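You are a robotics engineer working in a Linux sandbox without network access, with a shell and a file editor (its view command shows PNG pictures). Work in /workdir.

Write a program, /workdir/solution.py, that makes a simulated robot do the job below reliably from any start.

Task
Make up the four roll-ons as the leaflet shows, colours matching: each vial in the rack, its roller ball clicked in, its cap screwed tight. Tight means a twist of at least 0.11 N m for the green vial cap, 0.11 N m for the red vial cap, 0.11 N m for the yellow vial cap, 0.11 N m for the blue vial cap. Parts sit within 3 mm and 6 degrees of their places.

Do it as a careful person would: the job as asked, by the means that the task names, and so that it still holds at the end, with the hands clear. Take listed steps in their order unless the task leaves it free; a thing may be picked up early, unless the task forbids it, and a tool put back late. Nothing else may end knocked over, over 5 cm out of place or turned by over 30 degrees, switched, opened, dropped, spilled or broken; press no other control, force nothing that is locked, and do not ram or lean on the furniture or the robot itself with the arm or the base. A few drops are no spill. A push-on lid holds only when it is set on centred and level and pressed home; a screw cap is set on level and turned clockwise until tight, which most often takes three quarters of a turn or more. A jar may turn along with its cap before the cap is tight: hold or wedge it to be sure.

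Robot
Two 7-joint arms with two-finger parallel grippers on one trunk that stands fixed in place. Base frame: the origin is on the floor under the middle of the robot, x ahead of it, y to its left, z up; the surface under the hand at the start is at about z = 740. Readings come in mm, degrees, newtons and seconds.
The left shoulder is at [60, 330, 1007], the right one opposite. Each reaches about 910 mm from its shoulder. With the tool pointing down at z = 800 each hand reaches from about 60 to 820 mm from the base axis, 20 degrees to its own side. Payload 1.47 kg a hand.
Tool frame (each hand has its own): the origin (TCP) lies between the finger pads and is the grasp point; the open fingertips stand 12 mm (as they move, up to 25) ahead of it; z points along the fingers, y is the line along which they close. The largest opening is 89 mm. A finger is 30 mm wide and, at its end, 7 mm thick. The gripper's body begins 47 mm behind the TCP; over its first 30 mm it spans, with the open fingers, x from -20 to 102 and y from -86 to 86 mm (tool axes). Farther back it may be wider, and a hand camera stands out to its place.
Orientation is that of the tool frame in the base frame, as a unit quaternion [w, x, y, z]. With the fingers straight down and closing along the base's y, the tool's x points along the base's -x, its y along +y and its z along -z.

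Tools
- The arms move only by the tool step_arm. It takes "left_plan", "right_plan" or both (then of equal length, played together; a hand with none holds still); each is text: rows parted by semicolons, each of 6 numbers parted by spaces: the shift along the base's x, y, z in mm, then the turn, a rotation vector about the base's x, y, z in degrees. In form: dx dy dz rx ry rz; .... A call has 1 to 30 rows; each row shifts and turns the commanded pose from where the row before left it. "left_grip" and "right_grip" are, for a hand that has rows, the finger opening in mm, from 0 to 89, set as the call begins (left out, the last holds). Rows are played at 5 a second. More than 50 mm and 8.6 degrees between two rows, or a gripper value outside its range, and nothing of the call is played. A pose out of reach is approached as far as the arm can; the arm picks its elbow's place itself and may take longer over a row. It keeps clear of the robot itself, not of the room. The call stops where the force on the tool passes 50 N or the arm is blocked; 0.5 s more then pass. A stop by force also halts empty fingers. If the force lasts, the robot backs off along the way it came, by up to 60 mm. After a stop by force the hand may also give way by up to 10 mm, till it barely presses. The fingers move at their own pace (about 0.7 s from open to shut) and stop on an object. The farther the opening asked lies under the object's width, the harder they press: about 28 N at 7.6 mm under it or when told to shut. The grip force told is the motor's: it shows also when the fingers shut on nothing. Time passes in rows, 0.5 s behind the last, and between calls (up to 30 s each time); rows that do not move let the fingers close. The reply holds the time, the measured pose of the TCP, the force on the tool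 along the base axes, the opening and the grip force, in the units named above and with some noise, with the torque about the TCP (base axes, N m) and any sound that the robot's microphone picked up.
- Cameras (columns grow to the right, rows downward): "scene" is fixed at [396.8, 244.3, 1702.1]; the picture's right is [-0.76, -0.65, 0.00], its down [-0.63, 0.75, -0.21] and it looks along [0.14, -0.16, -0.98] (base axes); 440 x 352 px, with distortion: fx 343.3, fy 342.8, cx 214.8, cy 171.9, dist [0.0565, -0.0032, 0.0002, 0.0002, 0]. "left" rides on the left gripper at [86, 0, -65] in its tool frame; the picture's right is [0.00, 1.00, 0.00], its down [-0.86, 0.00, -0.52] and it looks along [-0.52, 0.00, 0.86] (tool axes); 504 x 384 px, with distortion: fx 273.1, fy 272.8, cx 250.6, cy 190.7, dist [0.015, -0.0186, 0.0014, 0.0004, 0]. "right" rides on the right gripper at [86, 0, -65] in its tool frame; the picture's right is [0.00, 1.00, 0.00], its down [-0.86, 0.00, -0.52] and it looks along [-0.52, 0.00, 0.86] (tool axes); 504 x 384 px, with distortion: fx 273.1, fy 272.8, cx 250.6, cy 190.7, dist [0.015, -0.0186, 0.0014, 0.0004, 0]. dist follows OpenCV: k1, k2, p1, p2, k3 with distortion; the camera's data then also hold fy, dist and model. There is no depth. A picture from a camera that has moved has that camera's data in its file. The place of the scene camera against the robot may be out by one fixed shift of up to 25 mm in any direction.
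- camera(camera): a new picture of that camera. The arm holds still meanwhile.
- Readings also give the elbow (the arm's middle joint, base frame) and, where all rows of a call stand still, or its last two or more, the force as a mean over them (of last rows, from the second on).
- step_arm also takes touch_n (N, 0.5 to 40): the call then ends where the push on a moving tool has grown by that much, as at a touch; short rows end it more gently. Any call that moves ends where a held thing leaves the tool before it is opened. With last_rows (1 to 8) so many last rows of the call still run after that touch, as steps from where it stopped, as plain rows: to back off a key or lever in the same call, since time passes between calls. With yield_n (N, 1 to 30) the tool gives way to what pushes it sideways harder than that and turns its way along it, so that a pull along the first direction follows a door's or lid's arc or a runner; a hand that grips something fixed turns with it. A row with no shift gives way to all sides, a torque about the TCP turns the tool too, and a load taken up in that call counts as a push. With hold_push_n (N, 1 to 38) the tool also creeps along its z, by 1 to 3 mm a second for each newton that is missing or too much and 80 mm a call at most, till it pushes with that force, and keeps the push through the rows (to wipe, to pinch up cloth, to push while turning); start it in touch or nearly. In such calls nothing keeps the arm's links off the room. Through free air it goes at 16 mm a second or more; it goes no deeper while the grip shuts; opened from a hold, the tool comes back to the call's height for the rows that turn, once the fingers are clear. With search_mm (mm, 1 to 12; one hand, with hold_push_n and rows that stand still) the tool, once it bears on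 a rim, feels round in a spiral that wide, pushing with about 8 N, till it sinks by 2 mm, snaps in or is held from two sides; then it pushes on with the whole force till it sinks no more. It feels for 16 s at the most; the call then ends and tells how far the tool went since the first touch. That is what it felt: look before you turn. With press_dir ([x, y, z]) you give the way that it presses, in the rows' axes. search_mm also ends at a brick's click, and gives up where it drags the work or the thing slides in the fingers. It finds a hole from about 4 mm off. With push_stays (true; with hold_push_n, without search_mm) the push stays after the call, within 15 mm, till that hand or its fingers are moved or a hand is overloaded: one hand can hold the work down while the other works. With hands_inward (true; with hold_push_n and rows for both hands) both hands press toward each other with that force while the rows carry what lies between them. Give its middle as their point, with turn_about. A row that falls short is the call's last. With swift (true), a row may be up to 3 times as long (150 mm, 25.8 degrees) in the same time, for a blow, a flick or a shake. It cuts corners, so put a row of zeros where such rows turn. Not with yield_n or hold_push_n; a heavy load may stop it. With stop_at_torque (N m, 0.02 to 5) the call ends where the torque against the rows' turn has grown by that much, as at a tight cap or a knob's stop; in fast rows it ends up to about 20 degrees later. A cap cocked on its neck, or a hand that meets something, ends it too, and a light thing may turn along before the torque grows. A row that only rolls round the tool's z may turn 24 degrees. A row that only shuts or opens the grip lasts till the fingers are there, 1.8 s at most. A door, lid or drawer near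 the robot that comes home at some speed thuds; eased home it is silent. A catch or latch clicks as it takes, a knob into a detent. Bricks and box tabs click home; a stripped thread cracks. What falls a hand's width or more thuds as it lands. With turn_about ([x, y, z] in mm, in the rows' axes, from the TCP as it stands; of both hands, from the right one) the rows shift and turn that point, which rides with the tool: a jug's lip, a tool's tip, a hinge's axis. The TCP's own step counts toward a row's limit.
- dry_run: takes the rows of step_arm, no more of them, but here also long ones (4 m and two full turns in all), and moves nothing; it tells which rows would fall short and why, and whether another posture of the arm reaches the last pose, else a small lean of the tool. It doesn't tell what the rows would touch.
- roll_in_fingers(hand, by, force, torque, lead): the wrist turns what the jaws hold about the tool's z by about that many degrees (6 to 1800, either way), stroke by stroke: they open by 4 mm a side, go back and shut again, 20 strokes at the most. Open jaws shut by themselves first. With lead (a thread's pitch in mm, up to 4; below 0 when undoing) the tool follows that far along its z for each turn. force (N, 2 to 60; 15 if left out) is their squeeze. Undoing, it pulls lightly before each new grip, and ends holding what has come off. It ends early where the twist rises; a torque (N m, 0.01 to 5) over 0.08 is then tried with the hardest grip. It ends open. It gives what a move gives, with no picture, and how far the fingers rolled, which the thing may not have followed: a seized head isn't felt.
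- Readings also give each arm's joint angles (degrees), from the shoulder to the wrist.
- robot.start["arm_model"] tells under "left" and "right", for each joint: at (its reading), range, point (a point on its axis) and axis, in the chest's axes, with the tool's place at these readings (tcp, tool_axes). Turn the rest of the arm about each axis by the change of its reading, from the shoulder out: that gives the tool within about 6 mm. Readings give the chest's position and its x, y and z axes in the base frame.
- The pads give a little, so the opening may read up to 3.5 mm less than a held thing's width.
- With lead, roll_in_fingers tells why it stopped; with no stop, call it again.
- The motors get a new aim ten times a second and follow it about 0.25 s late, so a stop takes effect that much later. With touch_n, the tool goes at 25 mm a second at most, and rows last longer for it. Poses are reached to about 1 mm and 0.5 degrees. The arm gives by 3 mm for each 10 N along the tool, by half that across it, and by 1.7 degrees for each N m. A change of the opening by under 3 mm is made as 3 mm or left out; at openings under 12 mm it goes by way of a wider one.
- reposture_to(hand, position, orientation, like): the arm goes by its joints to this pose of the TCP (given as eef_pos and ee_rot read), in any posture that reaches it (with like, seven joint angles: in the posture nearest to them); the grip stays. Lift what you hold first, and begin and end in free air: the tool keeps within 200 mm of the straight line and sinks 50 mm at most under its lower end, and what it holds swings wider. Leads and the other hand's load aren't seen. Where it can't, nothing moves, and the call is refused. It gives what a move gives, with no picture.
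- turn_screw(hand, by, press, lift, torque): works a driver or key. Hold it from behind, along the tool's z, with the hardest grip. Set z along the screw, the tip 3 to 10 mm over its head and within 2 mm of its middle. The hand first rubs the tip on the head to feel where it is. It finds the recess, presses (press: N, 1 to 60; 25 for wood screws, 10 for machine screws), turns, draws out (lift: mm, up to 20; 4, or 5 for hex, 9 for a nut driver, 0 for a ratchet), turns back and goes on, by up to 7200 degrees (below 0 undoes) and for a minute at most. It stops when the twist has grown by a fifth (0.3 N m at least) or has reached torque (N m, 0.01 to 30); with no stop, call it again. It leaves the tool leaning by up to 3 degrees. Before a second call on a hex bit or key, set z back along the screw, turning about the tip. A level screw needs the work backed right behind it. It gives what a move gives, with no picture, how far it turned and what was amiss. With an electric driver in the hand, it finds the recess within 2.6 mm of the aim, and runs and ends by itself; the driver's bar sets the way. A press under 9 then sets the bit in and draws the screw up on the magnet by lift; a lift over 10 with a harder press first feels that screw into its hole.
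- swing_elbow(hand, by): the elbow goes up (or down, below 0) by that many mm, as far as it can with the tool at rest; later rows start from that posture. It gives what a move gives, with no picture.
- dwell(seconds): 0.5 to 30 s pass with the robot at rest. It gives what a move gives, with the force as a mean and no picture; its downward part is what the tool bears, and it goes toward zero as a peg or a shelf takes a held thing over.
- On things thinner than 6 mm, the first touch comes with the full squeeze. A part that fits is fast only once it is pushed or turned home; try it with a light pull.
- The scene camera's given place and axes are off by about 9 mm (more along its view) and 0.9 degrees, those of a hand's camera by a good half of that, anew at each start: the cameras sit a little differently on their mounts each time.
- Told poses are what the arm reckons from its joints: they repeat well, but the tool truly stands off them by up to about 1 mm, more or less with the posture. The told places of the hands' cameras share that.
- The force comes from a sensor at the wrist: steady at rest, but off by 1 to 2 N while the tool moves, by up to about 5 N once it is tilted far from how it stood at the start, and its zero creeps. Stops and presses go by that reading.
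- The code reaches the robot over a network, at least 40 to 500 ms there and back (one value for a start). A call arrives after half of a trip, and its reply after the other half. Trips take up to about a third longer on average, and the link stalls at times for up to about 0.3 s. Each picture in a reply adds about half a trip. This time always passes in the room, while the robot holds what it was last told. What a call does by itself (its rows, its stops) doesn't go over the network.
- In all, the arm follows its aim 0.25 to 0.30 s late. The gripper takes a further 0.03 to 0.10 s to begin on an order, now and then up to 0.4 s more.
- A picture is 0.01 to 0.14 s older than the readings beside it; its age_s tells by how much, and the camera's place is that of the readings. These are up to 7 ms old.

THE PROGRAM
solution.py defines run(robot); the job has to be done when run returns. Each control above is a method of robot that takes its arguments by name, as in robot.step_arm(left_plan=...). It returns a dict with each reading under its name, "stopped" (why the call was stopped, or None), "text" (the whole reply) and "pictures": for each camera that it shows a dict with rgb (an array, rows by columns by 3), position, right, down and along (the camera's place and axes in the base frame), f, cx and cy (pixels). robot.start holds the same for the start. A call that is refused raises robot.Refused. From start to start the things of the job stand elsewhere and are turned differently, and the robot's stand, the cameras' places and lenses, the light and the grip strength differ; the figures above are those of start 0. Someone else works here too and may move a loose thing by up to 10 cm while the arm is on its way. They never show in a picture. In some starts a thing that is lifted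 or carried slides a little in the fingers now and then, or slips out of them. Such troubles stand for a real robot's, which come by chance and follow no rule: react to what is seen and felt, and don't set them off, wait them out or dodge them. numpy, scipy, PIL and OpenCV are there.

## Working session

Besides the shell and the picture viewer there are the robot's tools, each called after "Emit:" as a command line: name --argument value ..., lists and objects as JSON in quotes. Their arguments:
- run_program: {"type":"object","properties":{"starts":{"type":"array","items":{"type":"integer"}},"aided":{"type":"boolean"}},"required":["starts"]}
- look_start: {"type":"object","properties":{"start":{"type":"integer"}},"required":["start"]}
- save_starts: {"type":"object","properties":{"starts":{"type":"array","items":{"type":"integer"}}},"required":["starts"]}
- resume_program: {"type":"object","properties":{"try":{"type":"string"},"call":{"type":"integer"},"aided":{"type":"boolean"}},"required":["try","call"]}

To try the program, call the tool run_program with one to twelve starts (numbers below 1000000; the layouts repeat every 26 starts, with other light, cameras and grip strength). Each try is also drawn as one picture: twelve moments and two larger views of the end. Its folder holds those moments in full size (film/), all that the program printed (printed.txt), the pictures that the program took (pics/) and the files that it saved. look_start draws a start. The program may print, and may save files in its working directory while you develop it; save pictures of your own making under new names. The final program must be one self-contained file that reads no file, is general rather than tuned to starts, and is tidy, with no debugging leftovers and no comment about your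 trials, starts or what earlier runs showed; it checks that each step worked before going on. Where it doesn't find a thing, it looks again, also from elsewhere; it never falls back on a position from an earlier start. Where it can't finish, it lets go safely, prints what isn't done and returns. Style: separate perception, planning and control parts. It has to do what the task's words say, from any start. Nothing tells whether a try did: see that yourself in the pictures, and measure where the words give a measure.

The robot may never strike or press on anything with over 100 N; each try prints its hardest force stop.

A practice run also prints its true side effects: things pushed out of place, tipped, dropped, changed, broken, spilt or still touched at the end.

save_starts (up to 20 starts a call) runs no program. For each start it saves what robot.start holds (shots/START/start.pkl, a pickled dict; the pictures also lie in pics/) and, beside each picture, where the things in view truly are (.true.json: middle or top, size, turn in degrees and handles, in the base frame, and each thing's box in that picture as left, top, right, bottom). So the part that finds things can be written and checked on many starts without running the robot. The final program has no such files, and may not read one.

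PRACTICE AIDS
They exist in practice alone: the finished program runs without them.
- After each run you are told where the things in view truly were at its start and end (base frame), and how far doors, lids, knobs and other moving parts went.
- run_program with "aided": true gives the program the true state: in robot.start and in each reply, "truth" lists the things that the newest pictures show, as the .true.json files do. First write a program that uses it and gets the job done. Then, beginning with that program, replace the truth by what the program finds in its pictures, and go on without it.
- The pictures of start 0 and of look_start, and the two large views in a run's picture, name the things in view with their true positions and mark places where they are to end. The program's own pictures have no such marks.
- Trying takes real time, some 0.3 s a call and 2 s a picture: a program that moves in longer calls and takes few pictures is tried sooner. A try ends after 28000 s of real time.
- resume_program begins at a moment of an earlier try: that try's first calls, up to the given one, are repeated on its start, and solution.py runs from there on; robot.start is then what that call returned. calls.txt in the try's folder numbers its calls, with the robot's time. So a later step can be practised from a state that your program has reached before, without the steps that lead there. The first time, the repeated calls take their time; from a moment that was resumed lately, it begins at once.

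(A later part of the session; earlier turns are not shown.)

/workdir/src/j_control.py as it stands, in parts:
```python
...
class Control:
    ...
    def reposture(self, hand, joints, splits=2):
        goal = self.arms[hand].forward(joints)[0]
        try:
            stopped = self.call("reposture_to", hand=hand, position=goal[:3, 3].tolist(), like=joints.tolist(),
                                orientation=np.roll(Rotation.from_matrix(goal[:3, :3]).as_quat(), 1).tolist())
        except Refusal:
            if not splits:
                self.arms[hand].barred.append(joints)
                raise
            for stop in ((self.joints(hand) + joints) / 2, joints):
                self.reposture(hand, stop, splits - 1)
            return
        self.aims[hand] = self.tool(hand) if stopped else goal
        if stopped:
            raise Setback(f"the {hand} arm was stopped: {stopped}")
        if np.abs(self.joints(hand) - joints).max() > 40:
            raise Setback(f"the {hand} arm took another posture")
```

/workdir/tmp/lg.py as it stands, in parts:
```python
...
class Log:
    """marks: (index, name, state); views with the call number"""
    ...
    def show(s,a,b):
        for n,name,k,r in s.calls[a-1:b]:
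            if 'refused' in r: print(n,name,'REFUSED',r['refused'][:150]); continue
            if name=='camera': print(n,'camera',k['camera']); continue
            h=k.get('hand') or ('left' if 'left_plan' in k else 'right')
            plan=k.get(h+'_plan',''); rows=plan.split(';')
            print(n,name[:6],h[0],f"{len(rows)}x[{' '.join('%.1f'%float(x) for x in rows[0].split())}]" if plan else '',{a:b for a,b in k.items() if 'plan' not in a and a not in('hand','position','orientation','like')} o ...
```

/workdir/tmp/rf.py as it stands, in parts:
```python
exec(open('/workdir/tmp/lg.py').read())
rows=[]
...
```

```bash
cd /workdir && cat src/i_transfer.py tmp/lg.py tmp/x.py tmp/logwrap.py
```

```text
# ======================================================================================
# Planning: grasps and transfers
# ======================================================================================

COVER = 82.0            # free moves keep above this layer over the table, where things may stand
RELEASE = 10.0          # how much wider than a part the fingers open to let it go
SLANTS = (0, 15, 30, 45, 60, 74, 82, 90, 98, 106, 120, 135, 150, 165, 180)      # of the tool to a part's axis


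@dataclass
class Approach:
    """Tool poses on a straight line from free air down to the work, and the opening for it."""
    path: np.ndarray
    opening: float
    cost: float
    part: Part

    @property
    def way_out(self):
        return unit(self.path[0, :3, 3] - self.path[-1, :3, 3])


@dataclass
class Transfer:
    """How a hand is to pick a part up, and where to lay it if it cannot go home in that grasp."""
    hand: str
    pick: Approach
    stopover: np.ndarray = None


@contextlib.contextmanager
def supposing(parts, pose):
    """Gives parts another pose, or none, for a while."""
    poses = [part.pose for part in parts]
    for part in parts:
        part.pose = pose
    try:
        yield
    finally:
        for part, before in zip(parts, poses):
            part.pose = before


def on_pads(points, tools, gap):
    """How far inside the outline of the pads some points lie, for each of several tool poses."""
    local = (points - tools[..., None, :3, 3]) @ tools[..., :3, :3]
    excess = np.stack([np.abs(local[..., 0]) - PAD_HALF_WIDTH, local[..., 2] - fingertip(gap)], axis=-1) + 4
    return 4 - np.linalg.norm(np.maximum(excess, 0), axis=-1) - np.minimum(excess.max(axis=-1), 0)


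def firmness(kind, grasps):
    """For tool poses in a part's frame, the share of a firm grasp that the pads get of it."""
    inside = on_pads(np.arange(kind.hold[0] + 0.25, kind.hold[1], 0.5)[:, None] * Z, grasps, kind.width)
    return np.minimum(0.5 * np.sum(ramp(inside, 0.5, 3), axis=-1) / kind.firm_length, 1)


def span(kind, grasp):
    """The opening at which the fingers meet a part, with the tool at this pose in its frame."""
    return round(np.ptp(np.vstack([segment.outline() for segment in kind.segments]) @ grasp[:3, 1]))


def spins_of(kind, pose):
    """Turns about a part's axis that leave it as it is, the first with its x as high as can be."""
    if kind.square:
        return np.arange(0.0, 360, 90)
    return heading_of(pose[2]) + np.array([-10, 10, *range(0, 360, 20)])


def side_grasps(part, world, homeward):
    """Tool poses that hold a loose part by its sides, clear of the ground, with their costs."""
    kind, tip, found = part.kind, fingertip(part.kind.width), []
    spheres = np.vstack([gripper_spheres(kind.width), gripper_spheres(kind.width + 12)])
    lows = np.arange(kind.lowest_pad if homeward else -24.0, kind.hold[1], 1.5)
    for spin, slant in itertools.product(spins_of(kind, part.pose), SLANTS):
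        grasp = hand_pose((0, 0, 0), spin, slant) @ shift((min(kind.radius, 11) - tip) * Z)
        tool = part.pose @ grasp
        tilt, roll = angle_between(tool[:3, 2], -Z), abs(angle_between(tool[:3, 1], Z) - 90)
        if tilt > 62 or roll > 22:
            continue
        lowest = apply(grasp, [(x, 0, tip - 4) for x in (4 - PAD_HALF_WIDTH, PAD_HALF_WIDTH - 4)])[:, 2].min() - 4
        tools = np.array([part.pose @ shift((low - lowest) * Z) @ grasp for low in lows])
        fingers = apply_each(tools, spheres[spheres[:, 3] < 7, :3])
        sunk = np.max(world.ground(fingers, 5.0) + 1.0 + spheres[spheres[:, 3] < 7, 3] - fingers[..., 2], axis=1)
        tools[:, :3, 3] += np.maximum(sunk, 0)[:, None] * upward(tool) / upward(tool)[2]
        firm = firmness(kind, inverse(part.pose) @ tools)
        aside = np.abs(apply(inverse(part.pose), apply_each(tools, (tip - 8) * Z[None])[:, 0])[:, 2] - np.mean(kind.hold))
        costs = 250 * (1 - firm) + 1.5 * tilt + 4 * roll + 0.3 * aside + np.where(firm < 0.3 + 0.3 * homeward, np.inf, 0)
        for _ in range(1 if homeward and kind is ROLLER else 4):
            best = costs.argmin()
            if np.isfinite(costs[best]):
                found += [(costs[best], tools[best]), (costs[best], tools[best] @ turn(180 * Z))]
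            costs[max(best - 1, 0):best + 2] = np.inf
    return found


def end_grasps(part, world):
    """Tool poses that hold a lying part by its two ends, with their costs."""
    axis, length, found = part.pose[:3, 2], part.kind.length, []
    spheres = np.vstack([gripper_spheres(length), gripper_spheres(length + 7)])
    spheres = spheres[spheres[:, 3] < 7]
    offsets = [shift((aside, 0, depth - fingertip(length))) for aside in range(-11, 12) for depth in (3, 4, 5, 6)]
    for tilt, skew in itertools.product(range(-60, 61, 15), (0, -15, 15, -30, 30)) if abs(axis[2]) < 0.3 else ():
        closing = apply(turn(skew * Z), axis)
        tools = turn(tilt * closing, part.middle) @ frame(closing[2] * closing - Z, closing, part.middle) @ offsets
        inside = on_pads(apply(part.pose, np.outer((6, length - 6), Z)), tools, length).min(axis=1)
        centres = apply_each(tools, spheres[:, :3])
        room = np.minimum(clearance(world.obstacles([part]), centres, spheres[:, 3], 8.0) - 0.8,
                          4 * clearance(world.ground_solids(), centres, spheres[:, 3], 8.0))
        costs = 20 + 1.5 * abs(tilt) + 3 * abs(skew) + 100 * ramp(inside, 6, 2) ** 2 + 100 * ramp(room, 5, 0) ** 2
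        best = np.argmin(np.where((inside > 2) & (room > 0), costs, np.inf))
        if inside[best] > 2 and room[best] > 0:
            found += [(costs[best], tools[best]), (costs[best], tools[best] @ turn(180 * Z))]
    return found


def grasps(part, world, homeward):
    """Tool poses for a loose part, with their costs, the cheapest first; what has failed comes late."""
    found = side_grasps(part, world, homeward) + ([] if homeward else end_grasps(part, world))
    return sorted(((cost + 120 * sum(distance(tool[:3, 3], other[:3, 3]) < 6 for other in part.failed), tool)
                   for cost, tool in found), key=lambda entry: entry[0])


class Planner:
    """Plans for one arm at a time, while the other rests in a known posture."""

    def __init__(self, world, arms, resting):
        self.world, self.arms, self.resting = world, arms, resting

    def idle_arm(self, hand):
        other = HANDS[1 - HANDS.index(hand)]
        arm, joints = self.arms[other], self.resting[other]
        spheres = np.vstack([
            np.column_stack([arm.links(joints), Arm.LINK_RADII]),
            placed_spheres(arm.forward(joints)[0], np.array([(20, 0, -70, 110), (0, 0, -10, 60)])),
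            (*(arm.shoulder - 60 * Z), 90), (*(arm.shoulder - 190 * Z), 90)])
        return [Solid(shift(sphere[:3]), np.zeros(3), skin=sphere[3] + 15) for sphere in spheres]

    def mover(self, hand, gap, part=None, grasp=None, cover=COVER):
        """A mover for a hand that holds the part, if any, with the tool at this pose in the part's frame."""
        load = None if grasp is None else placed_spheres(inverse(grasp), part.kind.spheres)
        solids = self.world.ground_solids(cover) + self.world.obstacles([part]) + self.idle_arm(hand)
        return Mover(self.arms[hand], solids, gap, load)

    def approach(self, tool, way_out, gaps, part=None, grasp=None):
        """The straight way to a tool pose, if the hand has room on it at each opening; else None."""
        obstacles, room = self.world.obstacles([part]), np.inf
        line = np.array([shift(rise * way_out) @ tool for rise in (0, 4, 9, 15, 23, 33, 45, 60, 80)])
        for gap in gaps:
            spheres = gripper_spheres(round(gap))
            centres, radii = apply_each(line, spheres[:, :3]), spheres[:, 3] + 3 * (spheres[:, 3] > 7)
            room = min(room, clearance(obstacles, centres, radii, 10.0).min())
            if room < 0.8 or clearance(self.world.ground_solids(), centres[:2], radii, 10.0).min() < -0.3:
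                return None
        spheres = gripper_spheres(round(max(gaps)), coarse=True)
        if grasp is not None:
            spheres = np.vstack([spheres, placed_spheres(inverse(grasp), part.kind.spheres)])
        rises = np.arange(40.0, 150.0, 5.0)
        centres = apply(tool, spheres[:, :3]) + rises[:, None, None] * way_out
        free = clearance(self.world.ground_solids(COVER) + obstacles, centres, spheres[:, 3]) >= Mover.MARGIN - 2
        if not free.any():
            return None
        path = np.array([shift(rise * way_out) @ tool for rise in np.linspace(rises[free.argmax()], 0, 4)])
        return Approach(path, max(gaps), 120 * ramp(room, 5, 0.8) ** 2 + 20 * ramp(room, 10, 5), part)

    def postures(self, hand, approach):
        """Postures at the top of an approach from which the arm can follow it, with their costs."""
        postures, costs = self.mover(hand, approach.opening, approach.part, cover=0.0).postures(approach.path)
        return postures, costs + approach.cost

    def best(self, hand, approaches, enough=4):
        """The cheapest of some approaches that the arm can follow, and its cost; or None."""
        found = []
        for approach in sorted(filter(None, approaches), key=lambda approach: approach.cost):
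            costs = self.postures(hand, approach)[1]
            if len(costs):
                found.append((approach, costs.min()))
            if sum(cost < 90 for _, cost in found) >= enough:
                break
        return min(found, key=lambda entry: entry[1], default=None)

    def pick(self, part, tool):
        """The approach to a grasp, with the fingers as wide as there is room for; or None."""
        options, grasp = [], inverse(part.pose) @ tool
        width = span(part.kind, grasp)
        for spare, cost in ((16, 0), (11, 20), (7, 70), (5, 140)):
            option = self.approach(tool, upward(tool), (width + spare, width), part, grasp)
            if option is not None:
                options.append(replace(option, cost=option.cost + cost))
                if option.cost < 20:
                    break
        return min(options, key=lambda option: option.cost, default=None)

    def deliveries(self, part, grasp, goal, way_out):
        """The approaches by which a part in a grasp can be brought to a pose and let go."""
        width, kind = span(part.kind, grasp), part.kind
        spins = spins_of(kind, goal) - (0 if kind.square else heading_of(np.cross(grasp[:3, 1], Z)))
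        tools = [goal @ turn(spin * Z) @ grasp for spin in spins]
        return [self.approach(tool, way_out, (width + RELEASE, width), part, grasp)
                for tool in tools if tool[2, 2] < 0.2 and abs(tool[:3, 1] @ way_out) < 0.1]

    def set_downs(self, part, grasp, goal):
        """Deliveries to a resting place; where the fingers would meet the ground first, to just above it."""
        for height in (0.5, 3, 6):
            found = [replace(approach, cost=approach.cost + 10 * height)
                     for approach in self.deliveries(part, grasp, shift(height * Z) @ goal, Z) if approach]
            if found:
                break
        return found

    def homecomings(self, part, grasp):
        seat = self.world.seat(part)
        return self.deliveries(part, grasp, seat, seat[:3, 2])

    def direct(self, part, enough=3):
        """The cheapest transfer that takes a part home in one grasp, or None."""
        found, endings = [], {}
        for cost, tool in grasps(part, self.world, homeward=True):
            if len(found) >= enough or (found and cost > min(total for total, _ in found)):
                break
            grasp = inverse(part.pose) @ tool
            shape = (*np.round(grasp[2], 1), round(np.hypot(*grasp[:2, 3])))
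            for hand, (pick, pick_cost) in self.picks(part, tool):
                if (hand, shape) not in endings:
                    endings[hand, shape] = self.best(hand, self.homecomings(part, grasp))
                if endings[hand, shape] is not None:
                    found.append((cost + pick_cost + endings[hand, shape][1], Transfer(hand, pick)))
        return min(found, key=lambda entry: entry[0], default=(0, None))

    def picks(self, part, tool):
        """The hands that can get to a grasp, each with its approach and the cost."""
        hands = [hand for hand in HANDS if len(self.arms[hand].postures(tool))]
        pick = self.pick(part, tool) if hands else None
        return [(hand, way) for hand in hands for way in [self.best(hand, [pick])] if way is not None]

    def free_spots(self, part, count=3):
        """Places with room around them, on the board or the table, that both hands reach well."""
        spots = np.array([(x, y, 0.0) for x in range(350, 661, 15) for y in range(-240, 241, 15)])
        spots[:, 2] = self.world.ground(spots)
        ring = (part.kind.length / 2 + 22) * np.array([level(heading) for heading in range(0, 360, 30)])
        even = np.all(self.world.ground(spots[:, None] + ring) == spots[:, 2:], axis=1)
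        room = clearance(self.world.obstacles([part]), spots[:, None] + 10 * Z, part.kind.length / 2, 90.0)
        reach = np.max([np.linalg.norm((spots - arm.shoulder)[:, :2], axis=1) for arm in self.arms.values()], axis=0)
        costs = np.where(even & (room > 30), np.maximum(reach, 560) - 2 * room + 0.1 * np.abs(spots[:, 0] - 440), np.inf)
        chosen = []
        while len(chosen) < count and np.isfinite(costs.min()):
            chosen.append(spots[costs.argmin()])
            costs[np.linalg.norm(spots - chosen[-1], axis=1) < 70] = np.inf
        return chosen

    def stopovers(self, part, standing):
        """Poses in which a part could rest on its way."""
        kind, poses = part.kind, []
        for spot in self.free_spots(part):
            if standing:
                poses += [shift(spot) @ turn(yaw * Z) for yaw in (0, 30, 60)[:1 + 2 * kind.square]]
            else:
                poses += [frame(level(heading), Z, spot + kind.radius * Z) @ shift(-kind.length / 2 * Z)
                          for heading in (180, 135, 225, 90, 270, 45, 315, 0)]
        return poses

    def holds(self, part, enough):
        """Ways to pick a part up in any grasp, as cost, hand and approach, the cheapest first."""
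        holds = []
        for cost, tool in grasps(part, self.world, homeward=False):
            holds += [(cost + way[1], hand, way[0]) for hand, way in self.picks(part, tool)]
            if len(holds) >= enough:
                break
        return sorted(holds, key=lambda hold: hold[0])

    def indirect(self, part):
        """A transfer to a resting place from which the part can go home, or None."""
        holds, goals = self.holds(part, 14), self.stopovers(part, False)
        if part.kind is VIAL:
            goals = self.stopovers(part, True) + goals
        for goal in goals if holds else []:
            ways = (Transfer(hand, pick, goal) for _, hand, pick in holds
                    if self.best(hand, self.set_downs(part, inverse(part.pose) @ pick.path[-1], goal)))
            transfer = next(ways, None)
            if transfer is not None and self.direct_from(part, goal):
                return transfer
        return None

    def direct_from(self, part, pose):
        with supposing([part], pose):
            return self.direct(part, enough=1)[1] is not None

    def transfer(self, part):
        cost, transfer = self.direct(part)
        if transfer is None or cost > 330 or transfer.pick.cost > 100:
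            transfer = min(filter(None, (transfer, self.indirect(part))), default=None,
                           key=lambda way: way.pick.cost + 50 * (way.stopover is not None) + cost / 4 * (way is transfer))
        return transfer

    def obstacle_to(self, part):
        """The loose part whose removal does most to free another, or None."""
        def cost_without(others):
            with supposing(others, None):
                return min([cost for cost, _, _ in self.holds(part, 4)] + [1000])

        near = [other for other in self.world.known([part])
                if not other.seated and distance(other.middle, part.middle) < 150 and self.holds(other, 1)]
        if not near or cost_without(near) > cost_without([]) - 20:
            return None
        return min(near, key=lambda other: cost_without([other]) + 0.2 * distance(other.middle, part.middle))

    def overhead(self, part, height, gaps):
        """The hand and approach that put the TCP over a seated part, at this height in its frame."""
        approaches = [self.approach(part.pose @ hand_pose(height * Z, yaw), part.pose[:3, 2], gaps, part)
                      for yaw in range(0, 360, 20)]
        options = []
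        for hand, approach in itertools.product(HANDS, filter(None, approaches)):
            postures, costs = self.postures(hand, approach)
            costs = costs + 3 * np.maximum(np.abs(postures[:, 6]) - 50, 0)      # the wrist is to turn both ways
            options += [(costs.min(), hand, approach, postures, costs)] if len(costs) else []
        if not options:
            raise Setback(f"no hand gets over the {part}")
        return min(options, key=lambda option: option[0])[1:]
exec(open('/workdir/tmp/dev.py').read())
class Log:
    """marks: (index, name, state); views with the call number"""
    def __init__(s,run):
        d=glob.glob(f'runs/{run}')[0]; s.st,s.log=pickle.load(open(d+'/log.pkl','rb'))
        s.marks=[]; s.cams=[]; s.calls=[]; last=s.st; n=0
        for name,k,r in s.log:
            if name=='mark': s.marks.append((n,k['part'],k['state'])); continue
            n+=1; s.calls.append((n,name,k,r))
            if name=='camera': s.cams.append((n,k['camera'],r,last))
            elif 'refused' not in r: last=r
        ch=pose_of(np.array(s.st['chest axes']).T,s.st['chest position']); s.arms={h:Arm(s.st['arm_model'][h],ch) for h in HANDS}
    def world(s,state):
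        w=World(); w.rack,w.board,w.leaflet=state['rack'],state['board'],state['leaflet']
        for p in w.parts.values(): p.pose,p.seated,p.fast,p.done=state['parts'][str(p)]
        return w
    def views(s,n,state,count=1):
        out=[]
        for m,h,r,last in [c for c in s.cams if c[0]<=n][-count:]:
            v=mkview(r['pictures'][h],h,last,state['mounts']); v.truth={t['name']:t for t in r.get('truth',[])}; v.n=m; out.append(v)
        return out
    def each(s,prefix):
        for n,name,state in s.marks:
            if name.startswith(prefix):
                w=s.world(state); ps=[p for p in w.parts.values() if name.endswith(str(p))]
                yield n,name,state,w,(ps[0] if ps else None)
    def show(s,a,b):
        for n,name,k,r in s.calls[a-1:b]:
            if 'refused' in r: print(n,name,'REFUSED',r['refused'][:150]); continue
            if name=='camera': print(n,'camera',k['camera']); continue
            h=k.get('hand') or ('left' if 'left_plan' in k else 'right')
            plan=k.get(h+'_plan',''); rows=plan.split(';')
            print(n,name[:6],h[0],f"{len(rows)}x[{' '.join('%.1f'%float(x) for x in rows[0].split())}]" if plan else '',{a:b for a,b in k.items() if 'plan' not in a and a not in('hand','position','orientation','like')} or '',np.array(r[h+'_eef_pos']),'F',np.array(r[h+'_ft_force']),'M',np.array(r[h+'_moment']).round(2).tolist(),'gap',r[h+'_finger_gap'],r['stopped'] or '',r.get('heard') or '')

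# ---- dev tracing
import traceback, types
_R=None
def _d(v):
    if isinstance(v,np.ndarray) and v.shape==(4,4): return '(%.1f %.1f %.1f|%.2f %.2f %.2f)'%(*v[:3,3],*v[:3,2])
    if isinstance(v,np.ndarray): return str(v.round(2))
    if isinstance(v,(float,np.floating)): return '%.2f'%v
    if isinstance(v,Part): return str(v)
    if isinstance(v,Transfer): return '%s tilt%.0f open%.0f cost%.0f%s'%(v.hand,angle_between(v.pick.path[-1][:3,2],-Z),v.pick.opening,v.pick.cost,' STOPOVER' if v.stopover is not None else '')
    if isinstance(v,(bool,np.bool_,int,str)) or v is None: return str(v)
    return '.'
def _state(): return {'rack':_J.world.rack,'board':_J.world.board,'leaflet':_J.world.leaflet,'mounts':dict(_J.inspector.mounts),'parts':{str(p):(p.pose,p.seated,p.fast,p.done) for p in _J.world.parts.values()},'resting':dict(_J.pilot.planner.resting),'working':_J.pilot.working,'held':(str(_J.handler.part),_J.handler.grasp,_J.handler.top)}
def _trace(owner,name,extra=None):
    f=owner[name] if isinstance(owner,dict) else getattr(owner,name)
    def g(*a,**k):
        before=[x.pose for x in a if isinstance(x,Part)]
        _R.log.append(('mark',{'part':name+' '+' '.join(str(x) for x in a if isinstance(x,(Part,str))),'state':_state()},{}))
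        t=time.time(); r=f(*a,**k)
        print('%4d %4.0fs %s(%s) -> %s %s'%(sum(n!='mark' for n,_,_ in _R.log),time.time()-_R.t0,name,', '.join(str(x) for x in a if isinstance(x,(Part,str))),_d(r),extra(r,before,*a) if extra else ''),flush=True)
        return r
    if isinstance(owner,dict): owner[name]=g
    else: setattr(owner,name,g)
def _moved(r,before,*a):
    p=[x for x in a if isinstance(x,Part)][0]; new=r if isinstance(r,np.ndarray) else p.pose
    if new is None or before[0] is None: return ''
    m=p.kind.painted_middle*Z
    return 'moved %s turned %.1f'%((apply(new,m)-apply(before[0],m)).round(1),angle_between(new[:3,2],before[0][:3,2]))
_G=globals()
for _n in ('track_part','glance_at'): _trace(_G,_n,_moved)
_trace(_G,'slide_in_fingers')
_trace(_G,'track_rack',lambda r,b,v,w:_d(w.rack)+' yaw %.1f'%heading_of(w.rack[:3,0]))
_trace(_G,'track_roll_on',lambda r,b,v,w,c:'neck off '+str(apply(inverse(w.seat(w.parts[VIAL,c])),apply(w.parts[VIAL,c].pose,72*Z))[:2].round(1)) )
_trace(Planner,'transfer'); _trace(Inspector,'search'); _trace(Inspector,'survey',lambda r,b,s,v:'missing '+str([str(p) for p in s.world.parts.values() if p.pose is None]))
_trace(Handler,'lower',lambda r,b,s,goal,way,*a:'height %.1f lateral %.1f force %s'%(s.height_over(goal,way),np.linalg.norm(np.cross(s.tool[:3,3]-goal[:3,3],way)),s.control.force(s.hand).round(1)))
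for _n in ('pick_up','fit_in','put_down','press_home','click_in','screw_down','recover'): _trace(Handler,_n,lambda r,b,s,*a:'gap %.1f'%s.control.gap(s.hand))
_trace(Control,'roll',lambda r,b,s,*a:str(s.readings['stopped'])); _trace(Handler,'tighten',lambda r,b,s,c:'turned %.0f torque %.2f'%(c.turned,s.control.torque(s.hand))); _trace(Handler,'feel_in'); _trace(Planner,'obstacle_to')
_init=Job.__init__
def _ini(s,robot):
    global _J; _J=s; _init(s,robot)
Job.__init__=_ini
_run=run
def run(robot):
    global _R
    _R=Logged(robot); import sys; _out=sys.stdout; sys.stdout=open('trace.txt','w')
    try: _run(_R)
    except Exception: traceback.print_exc(file=__import__('sys').stdout)
    finally:
        _R.save(); sys.stdout.close(); sys.stdout=_out
        print(*[l.strip()[:90] for l in open('trace.txt').read().splitlines() if not l[:4].strip().isdigit()][-8:],sep='|')


import pickle, time
class Logged:
    def __init__(s, robot):
        s._r, s.start, s.Refused, s.log, s.t0 = robot, robot.start, robot.Refused, [], time.time()
    def __getattr__(s, name):
        def call(**k):
            t = time.time()
            try:
                r = getattr(s._r, name)(**k)
            except s.Refused as e:
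                s.log.append((name, k, {'refused': str(e)})); print('   REFUSED', name, e); raise
            r['real'] = time.time() - t; r['wall'] = time.time()
            s.log.append((name, k, r)); return r
        return call
    def save(s):
        pickle.dump((s.start, s.log), open('log.pkl', 'wb'))
        print('real %.0f s, of it in calls %.0f' % (time.time() - s.t0, sum(r.get('real', 0) for n, k, r in s.log)))
```

```bash
cd /workdir && grep -n -i "blue roller\|Setback" runs/022_start19/trace.txt | cut -c1-200 | head -50; tail -30 runs/022_start19/printed.txt | cut -c1-250
```

```text
112: 298  585s track_part(blue roller ball) -> 0.70 moved [0.2 0.2 0. ] turned 0.9
113: 298  589s transfer(blue roller ball) -> right tilt30 open31 cost0 STOPOVER 
114: 302  595s glance_at(blue roller ball) -> (769.6 -43.4 755.5|0.91 -0.41 0.00) moved [-0.1 -0.   0. ] turned 0.0
116:Setback: the fingers missed the blue roller ball.
123: 317  621s track_part(blue roller ball) -> 0.00 moved [0. 0. 0.] turned 0.0
124: 319  623s track_part(blue roller ball) -> None moved [0. 0. 0.] turned 0.0
125:Setback: the blue roller ball is not where it was.
132: 329  641s search(blue roller ball) -> None 
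133: 334  646s track_part(blue roller ball) -> 0.74 moved [0.3 0.7 0. ] turned 1.0
134: 334  650s transfer(blue roller ball) -> right tilt30 open41 cost44 STOPOVER 
135: 338  655s glance_at(blue roller ball) -> (716.9 -16.9 755.5|0.86 -0.52 0.00) moved [-0.2 -0.6  0. ] turned 0.0
137: 345  664s slide_in_fingers(blue roller ball) -> 1.00 
138: 346  667s pick_up(blue roller ball) -> None gap 23.6
140:Setback: the right arm was stopped: stopped (right hand): the held thing left the tool; the commanded pose is now the measured one.
147:Setback: the blue roller ball is nowhere to be seen.
154:Setback: the blue roller ball is nowhere to be seen.
161:Setback: the blue roller ball is nowhere to be seen.
168:Setback: the blue roller ball is nowhere to be seen.
175:Setback: the blue roller ball is nowhere to be seen.
278:Not done: blue roller ball, blue cap.
Setback: the right arm was stopped: stopped (right hand): the held thing left the tool; th|Setback: the blue roller ball is nowhere to be seen.|Setback: the blue roller ball is nowhere to be seen.|Setback: the blue roller ball is nowhere to be seen.|
```

```bash
cd /workdir && cat src/b_models.py src/f_arm.py
```

```text
# ======================================================================================
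# What is known of the kit and of the gripper
# ======================================================================================

HANDS = ("left", "right")
COLOURS = ("green", "red", "yellow", "blue")        # in the order of the rack's pockets

TABLE_Z = 740.0
BOARD_SIZE = np.array([260.0, 580.0, 8.0])          # its frame lies in the middle of its top
BOARD_Z = TABLE_Z + BOARD_SIZE[2]
SOCKETS = [(85.0, y, 5.0) for y in (-75.0, -25.0, 25.0, 75.0)]      # low rings on the board
LEAFLET_WIDTH, LEAFLET_SLOPE, LEAFLET_LEAN = 420.0, 297.0, 27.0     # frame: middle of its foot
RACK_SIZE = np.array([210.0, 80.0, 34.0])           # its frame lies in the middle of its top
POCKET_X = dict(zip(COLOURS, (-75.0, -25.0, 25.0, 75.0)))
POCKET_Y, POCKET_DEPTH = 10.0, 23.0
LABEL_Y, LABEL_SIZE = -24.0, (44.0, 22.0)

PAINT, GLASS, WHITE, PLAIN = 1, 2, 3, 0             # what a surface of a part looks like


@dataclass(frozen=True)
class Segment:
    """A slice of a part along its axis: round, or square with the radius as half its side."""
    low: float
    high: float
    radius: float
    look: int
    square: bool = False
    top_radius: float = None

    def outline(self):
        angles = np.radians(np.arange(45, 405, 90 if self.square else 15))
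        ring = np.column_stack([np.cos(angles), np.sin(angles)]) * (2 ** 0.5 if self.square else 1)
        ends = ((self.radius, self.low), (self.top_radius or self.radius, self.high))
        return np.vstack([np.column_stack([r * ring, np.full(len(ring), z)]) for r, z in ends])


@dataclass(frozen=True)
class Kind:
    name: str
    length: float
    radius: float
    painted_middle: float
    seat_height: float      # of its lower end above the vial's foot, when it is home
    segments: tuple
    hold: tuple = None      # the stretch of its axis that the pads can hold
    lowest_pad: float = 0   # how far down a pad may reach if the part is to go home in that grasp
    firm_length: float = 0  # so much of the stretch between the pads makes a firm grasp
    entry: float = 0        # how far above home it meets the rack or what it goes onto
    proud: float = 0        # how far above home it rests until it is clicked in or screwed down
    guided: float = 0       # from so far above that rest on, nothing is in its way any more
    caught: float = 0       # from so far above that rest on, it is better left there than pulled out

    @property
    def width(self):
        return 2 * self.radius

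    @property
    def square(self):
        return self.segments[0].square

    @property
    def painted_area(self):
        return sum(2 * s.radius * (s.high - s.low) for s in self.segments if s.look == PAINT)

    @property
    def bulk(self):
        """Low end, high end, radius and squareness of each stretch of one thickness."""
        groups = itertools.groupby(self.segments, lambda segment: (segment.radius, segment.square))
        return [(same[0].low, same[-1].high, *shape) for shape, group in groups for same in [list(group)]]

    @property
    def spheres(self):
        """Spheres along the axis that fill the part: rows of x, y, z and radius."""
        heights = np.linspace(self.radius, self.length - self.radius, 5)
        return np.array([(0, 0, z, self.radius) for z in heights])


VIAL = Kind(
    "vial", length=72.0, radius=12.0, painted_middle=33.5, seat_height=0.0,
    segments=(Segment(0, 14, 12, GLASS, True), Segment(14, 53, 12, PAINT, True),
              Segment(53, 57, 12, GLASS, True), Segment(57, 72, 8.5, GLASS)),
    hold=(0, 57), lowest_pad=30.0, firm_length=20.0, entry=POCKET_DEPTH, guided=14.0, caught=14.0)
ROLLER = Kind(
    "roller ball", length=24.0, radius=7.5, painted_middle=14.0, seat_height=63.5,
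    segments=(Segment(0, 9, 5, WHITE), Segment(9, 19, 7.5, PAINT), Segment(19, 23.5, 5.5, PLAIN, top_radius=3.5)),
    hold=(9, 19), lowest_pad=11.5, firm_length=6.0, entry=8.5, proud=1.0, guided=3.5, caught=4.5)
CAP = Kind(
    "cap", length=35.0, radius=12.0, painted_middle=17.5, seat_height=58.0,
    segments=(Segment(0, 33, 12, PAINT), Segment(33, 35, 12, PAINT, top_radius=10.5)),
    hold=(0, 33), lowest_pad=5.0, firm_length=22.0, entry=29.5, proud=5.0, guided=4.0, caught=13.0)
KINDS = (VIAL, ROLLER, CAP)
THREAD_LEAD = 2.5


@functools.cache
def roll_on(top, proud=0.0):
    """What shows above the rack of a roll-on that is made up as far as one kind of part."""
    height = top.seat_height + proud
    bare = height if top is CAP else VIAL.length
    segments = [replace(s, low=max(s.low, POCKET_DEPTH), high=min(s.high, bare))
                for s in VIAL.segments if s.high > POCKET_DEPTH]
    segments += [replace(s, low=s.low + height, high=s.high + height)
                 for s in top.segments if top is not VIAL and s.look != WHITE]
    return Kind("roll-on", VIAL.length, VIAL.radius, 55.0, 0.0, tuple(segments))


OPEN = 89.0
PAD_HALF_WIDTH = 15.0
CAMERA_MOUNT = frame((-0.5173, 0, 0.8558), (-0.8558, 0, -0.5173), (86.26, 0, -64.65))


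def fingertip(gap):
    """How far the fingertips stand ahead of the TCP at this opening."""
    return float(np.interp(gap, (0, 15, 24, 30, 40, 55, 70, 89),
                           (24.6, 25.5, 25.4, 25.1, 24.3, 22.4, 19.1, 12.6)))


def upward(tool):
    """The direction nearest to straight up in which the fingers can slide off a part."""
    return unit(Z - tool[2, 1] * tool[:3, 1])


@functools.cache
def gripper_spheres(gap, coarse=False):
    """Spheres that cover the gripper at an opening: rows of x, y, z and radius, in its frame."""
    tip, half = fingertip(gap), gap / 2
    knuckle = np.array([0, half + 10, tip - 50, 18])
    joint = np.array([0, np.interp(gap, (0, 24, 50, 89), (38, 50, 61, 73)),
                      np.interp(gap, (0, 24, 50, 89), (-43, -47, -52, -68)), 20])
    side = [knuckle, joint, (knuckle + joint) / 2, (0, 12, -71, 27), (0, 36, -71, 27),
            (0, 14, -100, 33), (0, 28, -100, 33), (0, 14, -130, 40), (-46, 15, -102, 26)]
    if coarse:
        side += [(x, half + 4, tip - back, 10) for x in (-8, 8) for back in (8, 26)]
    else:
        side += [(x, half + 3.5, tip - back, 3.5) for x in np.linspace(-12.5, 12.5, 7)
                 for back in (3.5, 7.5, 12, 18, 25, 33)]
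        side += [(x, half + 7, tip - back, 6.5) for x in (-5, 5) for back in (16, 23, 30, 37)]
    side = np.array(side, float)
    return np.vstack([side, side * (1, -1, 1, 1), (93, 0, -83, 32), (55, 0, -105, 18)])


@dataclass(eq=False)
class Part:
    kind: Kind
    colour: str
    pose: np.ndarray = None         # None while it is not known
    seated: bool = False            # in its pocket or on its vial
    fast: bool = False              # heard to click in or felt to get tight
    done: bool = False              # seen to be in its place
    failed: tuple = ()              # tool poses at which it could not be grasped
    turned: float = 0.0             # how far a cap has been screwed on
    last_seen: np.ndarray = None    # where its middle was before it went missing

    def __str__(self):
        return f"{self.colour} {self.kind.name}"

    @property
    def middle(self):
        return apply(self.pose, self.kind.length / 2 * Z)

    def lose(self):
        self.last_seen, self.pose, self.failed = self.middle, None, ()
        self.seated = self.done = False


# ======================================================================================
# Planning: the arms
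# ======================================================================================

def spins(axis, angles):
    """Rotation matrices about one axis, for an array of angles."""
    cross = np.cross(np.eye(3), axis)
    angles = np.radians(angles)[..., None, None]
    return np.eye(3) + np.sin(angles) * cross + (1 - np.cos(angles)) * (cross @ cross)


class Arm:
    """Kinematics of one arm: joints about z and y in turn, with offsets at elbow and wrist."""

    def __init__(self, model, chest):
        self.limits = np.array(model["range"], float) + (14, -14)
        self.limits[3, 1], self.limits[5] = 155, (-55, 128)     # the arm must not fold onto itself
        self.points = apply(chest, model["point"])
        self.axes = unit(model["axis"]) @ chest[:3, :3].T
        tool_axes = Rotation.from_matrix(np.transpose(model["tool_axes"])).as_matrix()
        self.tool = chest @ pose_of(tool_axes, model["tcp"])
        tool, points, links = self.forward(-np.array(model["at"], float))
        self.axes = np.round([link @ axis for link, axis in zip(links, self.axes)])
        self.tool, self.points = tool, points
        self.shoulder = points[0]
        self.barred = []        # postures that the robot would not go to

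    def forward(self, joints):
        """Tool poses, joint points and link axes for postures (joint angles come last)."""
        joints = np.asarray(joints, float)
        axes, origin, points, links = np.eye(3), np.zeros(3), [], []
        for k in range(7):
            point = np.broadcast_to(axes @ self.points[k] + origin, joints.shape[:-1] + (3,))
            axes = axes @ spins(self.axes[k], joints[..., k])
            origin = point - axes @ self.points[k]
            points.append(point)
            links.append(axes)
        tool = np.zeros(joints.shape[:-1] + (4, 4))
        tool[..., :3, :3], tool[..., 3, 3] = axes @ self.tool[:3, :3], 1
        tool[..., :3, 3] = axes @ self.tool[:3, 3] + origin
        return tool, np.stack(points, axis=-2), np.stack(links, axis=-3)

    def postures(self, tool):
        """Postures that put the tool at a pose, sampled over the last joint's angle."""
        upper, fore = self.points[3] - self.shoulder, self.points[5] - self.points[3]
        upper, fore, sense = upper * (1, 0, 1), fore * (1, 0, 1), self.axes[0, 2]
        roll = np.tile(np.arange(-170.0, 171.0, 4.0), 2)
        branch = np.repeat([1.0, -1.0], len(roll) // 2)
        wrist_axes = tool[:3, :3] @ self.tool[:3, :3].T @ spins(self.axes[6], -roll)
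        span = tool[:3, 3] - wrist_axes @ (self.tool[:3, 3] - self.points[5]) - self.shoulder
        bend = ((np.sum(span ** 2, axis=1) - upper @ upper - fore @ fore)
                / (2 * np.linalg.norm(upper) * np.linalg.norm(fore)))
        elbow = np.arccos(np.clip(bend, -1, 1)) + np.arctan2(*upper[::2]) - np.arctan2(*fore[::2])
        flat = upper + spins(Y, np.degrees(elbow)) @ fore
        cone = elbow - np.arctan2(flat[:, 0], flat[:, 2])
        line, hinge = unit(span), wrist_axes[:, :, 1]
        along = np.sum(line * hinge, axis=1)
        across = hinge - along[:, None] * line
        share = -along / (np.tan(cone) * np.linalg.norm(across, axis=1) + 1e-9)
        valid = (np.abs(bend) < 0.985) & (np.abs(share) < 1)
        side = (share[:, None] * unit(across) + np.cross(line, unit(across))
                * (branch * np.sqrt(np.maximum(1 - share ** 2, 0)))[:, None])
        forearm = np.cos(cone)[:, None] * line + np.sin(cone)[:, None] * side
        normal = np.cross(line, side)
        fore_axes = np.stack([np.cross(normal, forearm), normal, forearm], axis=2)
        arm = fore_axes @ spins(Y, -np.degrees(elbow))
        wrist = fore_axes.transpose(0, 2, 1) @ wrist_axes
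        found = []
        for flip in (1, -1):
            found.append(np.degrees(np.column_stack([
                sense * np.arctan2(flip * arm[:, 1, 2], flip * arm[:, 0, 2]),
                flip * np.arccos(np.clip(arm[:, 2, 2], -1, 1)),
                sense * np.arctan2(flip * arm[:, 2, 1], -flip * arm[:, 2, 0]), elbow,
                sense * np.arctan2(-wrist[:, 0, 1], wrist[:, 1, 1]),
                np.arctan2(-wrist[:, 2, 0], wrist[:, 2, 2]), np.radians(roll)]))[valid])
        found = np.vstack(found)
        return found[self.room(found) > 0]

    def room(self, joints):
        """The angle left to the nearest joint limit."""
        return np.min(np.minimum(joints - self.limits[:, 0], self.limits[:, 1] - joints), axis=-1)

    def strain(self, joints):
        """A cost, comparable to degrees of travel, of postures near the limits or with a low elbow."""
        room = np.minimum(joints - self.limits[:, 0], self.limits[:, 1] - joints)
        return (40 * np.sum(ramp(room, 25, 0) ** 2, axis=-1) + 60 * ramp(joints[..., 3], 55, 33) ** 2
                + 60 * ramp(np.abs(joints[..., 1]), 50, 100) + 40 * ramp(np.abs(joints[..., 5]), 25, 0)
                + self.aversion(joints))

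    def aversion(self, joints):
        return sum(400 * ramp(np.abs(joints - barred).max(axis=-1), 40, 15) for barred in self.barred)

    def follow(self, joints, pose):
        """The nearest postures that take the tool on to a pose, and by how much they miss it."""
        for _ in range(4):
            tool, points, links = self.forward(joints)
            axes = np.einsum("nkij,kj->nki", links, self.axes)
            slopes = np.concatenate([np.cross(axes, tool[:, None, :3, 3] - points) / 200, axes], axis=2)
            tilt = np.cross(tool[:, :3, :3], pose[:3, :3], axisa=1, axisb=0).sum(axis=1) / 2
            miss = np.concatenate([(pose[:3, 3] - tool[:, :3, 3]) / 200, tilt], axis=1)
            normal = slopes.transpose(0, 2, 1) @ slopes + 1e-3 * np.eye(6)
            joints = joints + np.degrees(slopes @ np.linalg.solve(normal, miss[..., None]))[..., 0]
        return joints, 200 * np.linalg.norm(miss, axis=1)

    LINK_RADII = np.array([65.0] * 3 + [75.0] + [60.0] * 2 + [46.0] * 5 + [46.0] * 2 + [42.0] * 3)

    def links(self, joints):
        """Centres of spheres that cover the arm, up to the gripper."""
        tool, points, links = self.forward(joints)
        elbow, wrist, forearm = points[..., 3, :], points[..., 5, :], links[..., 3, :, 2]
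        tcp, ahead = tool[..., :3, 3], tool[..., :3, 2]
        centres = [self.shoulder + share * (elbow - self.shoulder) for share in (0.25, 0.5, 0.75, 1)]
        centres += [wrist - back * forearm for back in (290, 235, 180, 135, 90, 45, 0)]
        centres += [wrist + share * (tcp - 247 * ahead - wrist) for share in (0.5, 1)]
        centres += [tcp - back * ahead for back in (215, 185, 155)]
        return np.stack(centres, axis=-2)
```

```bash
cd /workdir && sed -n 105,150p runs/022_start19/trace.txt | cut -c1-200; cat > tmp/q.py <<'E'
exec(open('/workdir/tmp/lg.py').read())
L=Log('022_start19')
L.show(334,353)
for n,name,k,r in L.calls[333:353]:
    if 'refused' in r: continue
    t=[t for t in r.get('truth',[]) if 'blue' in t['name'] and 'roll' in t['name'] or 'mint' in t['name'] and 'roll' in t['name']]
    if t: print(n,t)
    if name=='reposture_to': print(n, r['time'], np.array(r['right_joint angles']), r['right_ee_rot'], r['text'][:200].replace('\n',' '))
E
python3 tmp/q.py
```

```text
 284  559s press_home() -> True gap 14.5
 286  563s fit_in() -> None gap 24.5
 292  573s track_rack() -> True (616.5 -21.9 781.6|-0.00 0.00 1.00) yaw -91.0
 292  574s track_roll_on(green) -> 0.00 neck off [-0.5  0.8]
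 292  575s track_roll_on(red) -> 0.00 neck off [0.3 0.7]
 292  575s track_roll_on(yellow) -> 0.00 neck off [0.5 0.2]
 292  576s track_roll_on(blue) -> -0.29 neck off [ 0.  -0.9]
 298  585s track_part(blue roller ball) -> 0.70 moved [0.2 0.2 0. ] turned 0.9
 298  589s transfer(blue roller ball) -> right tilt30 open31 cost0 STOPOVER 
 302  595s glance_at(blue roller ball) -> (769.6 -43.4 755.5|0.91 -0.41 0.00) moved [-0.1 -0.   0. ] turned 0.0
 304  600s lower() -> False height 0.1 lateral 0.2 force [ 0.1 -0.2 -0.5]
Setback: the fingers missed the blue roller ball.
 307  604s recover() -> None gap 30.8
 312  612s track_rack() -> True (616.1 -21.5 782.5|0.00 -0.00 1.00) yaw -90.9
 312  613s track_roll_on(green) -> 1.50 neck off [-0.4 -0. ]
 312  613s track_roll_on(red) -> 1.50 neck off [-0.3 -0.6]
 312  614s track_roll_on(yellow) -> 0.00 neck off [ 0.7 -0.6]
 312  614s track_roll_on(blue) -> -0.01 neck off [ 0.5 -0.9]
 317  621s track_part(blue roller ball) -> 0.00 moved [0. 0. 0.] turned 0.0
 319  623s track_part(blue roller ball) -> None moved [0. 0. 0.] turned 0.0
Setback: the blue roller ball is not where it was.
 319  623s recover() -> None gap 88.7
 323  630s track_rack() -> True (616.1 -21.7 781.8|-0.00 0.00 1.00) yaw -91.0
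 323  630s track_roll_on(green) -> 0.00 neck off [-0.5  0.2]
 323  631s track_roll_on(red) -> 1.50 neck off [-0.5 -0.1]
 323  631s track_roll_on(yellow) -> 0.00 neck off [0.9 0. ]
 323  631s track_roll_on(blue) -> -0.58 neck off [ 0.2 -0.6]
 329  641s search(blue roller ball) -> None 
 334  646s track_part(blue roller ball) -> 0.74 moved [0.3 0.7 0. ] turned 1.0
 334  650s transfer(blue roller ball) -> right tilt30 open41 cost44 STOPOVER 
 338  655s glance_at(blue roller ball) -> (716.9 -16.9 755.5|0.86 -0.52 0.00) moved [-0.2 -0.6  0. ] turned 0.0
 343  662s lower() -> False height -0.7 lateral 0.3 force [ 0.4 -0.1 -0.5]
 345  664s slide_in_fingers(blue roller ball) -> 1.00 
 346  667s pick_up(blue roller ball) -> None gap 23.6
   REFUSED reposture_to it found no way there; nothing moved
Setback: the right arm was stopped: stopped (right hand): the held thing left the tool; the commanded pose is now the measured one.
 351  675s recover() -> None gap 0.0
 356  681s track_rack() -> True (615.8 -21.3 782.9|0.00 -0.00 1.00) yaw -91.0
 356  681s track_roll_on(green) -> 1.50 neck off [-0.3 -0.2]
 356  682s track_roll_on(red) -> 0.00 neck off [-0.3 -0.3]
 356  682s track_roll_on(yellow) -> 0.00 neck off [ 0.2 -0.3]
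 356  682s track_roll_on(blue) -> -0.47 neck off [-0.4 -0.6]
Setback: the blue roller ball is nowhere to be seen.
 436  791s recover() -> None gap 88.7
 440  799s track_rack() -> True (616.1 -21.0 781.6|0.00 -0.00 1.00) yaw -91.0
 440  800s track_roll_on(green) -> 0.00 neck off [-1.   0.3]
334 camera right
335 step_a r 1x[0.0 0.0 0.0 0.0 -0.0 0.0] {'right_grip': 41.0} [718.5 -19.6 867.5] F [ 0.2 -0.4 -0.5] M [0.06, 0.0, 0.01] gap 40.8  
336 repost r   [658.9 -47.6 996.4] F [ 0.  -0.3 -0.7] M [0.04, -0.04, 0.02] gap 40.8  
337 repost r   [726.6 -24.  867.4] F [ 0.1 -0.3 -0.9] M [0.09, 0.0, 0.02] gap 40.8  
338 camera right
339 step_a r 8x[-0.1 -0.1 -9.0 -0.0 0.0 0.0] {'touch_n': 7} [726.7 -25.2 796.5] F [ 0.5  0.  -0.3] M [0.03, 0.04, 0.04] gap 40.8  
340 step_a r 2x[0.1 0.6 -0.3 -0.0 -0.0 -0.0]  [726.6 -23.7 796. ] F [ 0.2 -0.3 -0.5] M [0.08, 0.01, 0.02] gap 40.8  
341 step_a r 2x[0.2 -0.9 0.2 0.1 -0.0 -0.0]  [726.4 -25.1 796.1] F [ 0.3 -0.2 -0.8] M [0.08, 0.02, 0.03] gap 40.8  
342 step_a r 2x[0.4 0.5 0.1 -0.0 -0.0 -0.0]  [727.2 -24.5 795.5] F [ 0.3 -0.3 -0.5] M [0.07, 0.02, 0.03] gap 40.8  
343 step_a r 12x[0.0 0.0 -1.5 0.0 0.0 0.0] {'touch_n': 4} [727.  -24.3 777.5] F [ 0.4 -0.1 -0.5] M [0.06, 0.03, 0.03] gap 40.8  
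344 step_a r 1x[0.0 0.0 0.0 0.0 0.0 0.0] {'right_grip': 0.0} [727.  -24.3 777.8] F [ 0.4 -0.1 -0.3] M [0.05, 0.03, 0.02] gap 23.6  
345 camera right
346 step_a r 8x[-0.1 0.0 11.3 -0.0 0.0 0.0]  [726.1 -24.9 868.5] F [ 0.3 -0.1 -0.7] M [0.08, 0.02, 0.02] gap 23.6  
347 repost r   [726.6 -25.8 999.7] F [ 0.6 -0.1 -0.7] M [0.07, 0.05, 0.03] gap 23.6  
348 reposture_to REFUSED it found no way there; nothing moved
349 repost r   [566.8 -12.2 992.4] F [ 0.3 -0.3 -0.4] M [0.07, 0.04, 0.0] gap 22.8  
350 repost r   [439.2 -77.  994.7] F [ 0.1 -0.2 -0.3] M [0.02, -0.01, -0.01] gap 21.9  
351 repost r   [443.3 -75.9 914.8] F [ 0.  -0.9 -2.9] M [0.0, -0.07, 0.0] gap 0.0 stopped (right hand): the held thing left the tool; the commanded pose is now the measured one thud
352 step_a r 1x[0.0 0.0 0.0 0.0 0.0 0.0] {'right_grip': 89.0} [444.2 -74.5 919.5] F [ 0.  -0.6 -0.4] M [0.06, -0.02, 0.0] gap 88.7  thud, thud
353 repost r   [528.4  10.8 919.1] F [ 0.  -0.2 -0.4] M [0.03, -0.04, 0.0] gap 88.7  
334 [{'name': 'blue roller ball', 'centre': [728.0, -24.0, 755.0], 'size': [15.0, 15.0, 24.0], 'yaw': -120.0, 'tilt': 90, 'foot_top_z': [745.0, 766.0]}]
335 [{'name': 'blue roller ball', 'centre': [728.0, -24.0, 755.0], 'size': [15.0, 15.0, 24.0], 'yaw': -120.0, 'tilt': 90, 'foot_top_z': [745.0, 766.0]}]
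336 [{'name': 'blue roller ball', 'centre': [728.0, -24.0, 755.0], 'size': [15.0, 15.0, 24.0], 'yaw': -120.0, 'tilt': 90, 'foot_top_z': [745.0, 766.0]}]
336 577.3 [ 36.2  30.4 -10.3  74.6  -6.7  65.2  50.1] [0.023, 0.976, -0.173, 0.131] time: 577.3 left_eef_pos: [330.1, 340.6, 1069.4] left_ee_rot: [0.001, 0.002, 1.0, 0.001] left_ft_force: [-0.4, 0.2, -0.5] left_moment: [-0.03, -0.05, 0.0] left_finger_gap: 88.7 left_grasp_force: 0.1 l
337 [{'name': 'blue roller ball', 'centre': [728.0, -24.0, 755.0], 'size': [15.0, 15.0, 24.0], 'yaw': -120.0, 'tilt': 90, 'foot_top_z': [745.0, 766.0]}]
337 579.3 [ 18.4  47.3   0.9  71.4  32.5  47.8 105.8] [0.207, -0.58, 0.772, 0.155] time: 579.3 left_eef_pos: [330.1, 340.6, 1069.5] left_ee_rot: [0.001, 0.002, 1.0, 0.002] left_ft_force: [-0.7, 0.1, -0.5] left_moment: [-0.02, -0.1, -0.01] left_finger_gap: 88.7 left_grasp_force: 0.0 
338 [{'name': 'blue roller ball', 'centre': [728.0, -24.0, 755.0], 'size': [15.0, 15.0, 24.0], 'yaw': -120.0, 'tilt': 90, 'foot_top_z': [745.0, 766.0]}]
339 [{'name': 'blue roller ball', 'centre': [728.0, -24.0, 755.0], 'size': [15.0, 15.0, 24.0], 'yaw': -120.0, 'tilt': 90, 'foot_top_z': [745.0, 766.0]}]
340 [{'name': 'blue roller ball', 'centre': [728.0, -24.0, 755.0], 'size': [15.0, 15.0, 24.0], 'yaw': -120.0, 'tilt': 90, 'foot_top_z': [745.0, 766.0]}]
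341 [{'name': 'blue roller ball', 'centre': [728.0, -24.0, 755.0], 'size': [15.0, 15.0, 24.0], 'yaw': -120.0, 'tilt': 90, 'foot_top_z': [745.0, 766.0]}]
342 [{'name': 'blue roller ball', 'centre': [728.0, -24.0, 755.0], 'size': [15.0, 15.0, 24.0], 'yaw': -120.0, 'tilt': 90, 'foot_top_z': [745.0, 766.0]}]
343 [{'name': 'blue roller ball', 'centre': [728.0, -24.0, 755.0], 'size': [15.0, 15.0, 24.0], 'yaw': -120.0, 'tilt': 90, 'foot_top_z': [745.0, 766.0]}]
344 [{'name': 'blue roller ball', 'centre': [728.0, -24.0, 755.0], 'size': [15.0, 15.0, 24.0], 'yaw': -120.0, 'tilt': 89, 'foot_top_z': [745.0, 766.0]}]
345 [{'name': 'blue roller ball', 'centre': [728.0, -24.0, 755.0], 'size': [15.0, 15.0, 24.0], 'yaw': -120.0, 'tilt': 89, 'foot_top_z': [745.0, 766.0]}]
346 [{'name': 'blue roller ball', 'centre': [727.0, -24.0, 846.0], 'size': [15.0, 15.0, 24.0], 'yaw': -120.0, 'tilt': 89, 'foot_top_z': [836.0, 857.0]}]
347 [{'name': 'blue roller ball', 'centre': [728.0, -25.0, 977.0], 'size': [15.0, 15.0, 24.0], 'yaw': -121.0, 'tilt': 89, 'foot_top_z': [967.0, 988.0]}]
347 594.6 [ 18.5  42.2  -1.3  59.1  28.5  64.  114.3] [0.206, -0.581, 0.772, 0.155] time: 594.6 left_eef_pos: [330.1, 340.7, 1069.4] left_ee_rot: [0.001, 0.002, 1.0, 0.002] left_ft_force: [-0.5, 0.2, -0.5] left_moment: [-0.03, -0.07, -0.01] left_finger_gap: 88.7 left_grasp_force: 0.1
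349 [{'name': 'blue roller ball', 'centre': [578.0, -10.0, 974.0], 'size': [15.0, 15.0, 24.0], 'yaw': -57.0, 'tilt': 73, 'foot_top_z': [961.0, 987.0]}]
349 597.3 [35.  22.  -4.5 84.8  3.8 70.1 30. ] [-0.029, 0.999, -0.003, 0.015] time: 597.3 left_eef_pos: [330.0, 340.7, 1069.4] left_ee_rot: [0.001, 0.002, 1.0, 0.001] left_ft_force: [-0.4, 0.2, -0.6] left_moment: [-0.02, -0.07, -0.01] left_finger_gap: 88.7 left_grasp_force: 0.0
350 [{'name': 'blue roller ball', 'centre': [438.0, -73.0, 973.0], 'size': [15.0, 15.0, 24.0], 'yaw': 64.0, 'tilt': 86, 'foot_top_z': [962.0, 985.0]}]
350 599.8 [ 50.8   1.5  -7.7 111.2 -19.8  75.8 -54.9] [0.156, 0.603, 0.777, -0.089] time: 599.8 left_eef_pos: [330.0, 340.6, 1069.4] left_ee_rot: [0.001, 0.002, 1.0, 0.001] left_ft_force: [-0.4, 0.2, -0.3] left_moment: [-0.02, -0.07, -0.01] left_finger_gap: 88.7 left_grasp_force: 0.1
351 [{'name': 'blue roller ball', 'centre': [253.0, 145.0, 752.0], 'size': [15.0, 15.0, 24.0], 'yaw': -160.0, 'tilt': 141, 'foot_top_z': [736.0, 768.0]}]
351 601.1 [ 48.9   7.4  -6.8 117.3 -20.5  65.3 -51.7] [0.154, 0.605, 0.775, -0.099] time: 601.1 left_eef_pos: [330.4, 341.1, 1069.0] left_ee_rot: [0.0, 0.001, 1.0, 0.001] left_ft_force: [0.1, 0.6, -0.5] left_moment: [-0.06, -0.03, -0.01] left_finger_gap: 88.7 left_grasp_force: 0.1 le
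352 [{'name': 'blue roller ball', 'centre': [322.0, 382.0, 7.0], 'size': [15.0, 15.0, 24.0], 'yaw': 144.0, 'tilt': 90, 'foot_top_z': [0.0, 15.0]}]
353 [{'name': 'blue roller ball', 'centre': [322.0, 382.0, 7.0], 'size': [15.0, 15.0, 24.0], 'yaw': -36.0, 'tilt': 90, 'foot_top_z': [0.0, 15.0]}]
353 604.5 [  57.    16.7  -15.9  109.7  -25.    44.9 -101.4] [0.213, 0.169, 0.962, -0.037] time: 604.5 left_eef_pos: [329.9, 340.9, 1069.4] left_ee_rot: [0.001, 0.001, 1.0, 0.002] left_ft_force: [-0.2, 0.0, -0.4] left_moment: [0.02, -0.03, 0.0] left_finger_gap: 88.7 left_grasp_force: 0.0 le
```

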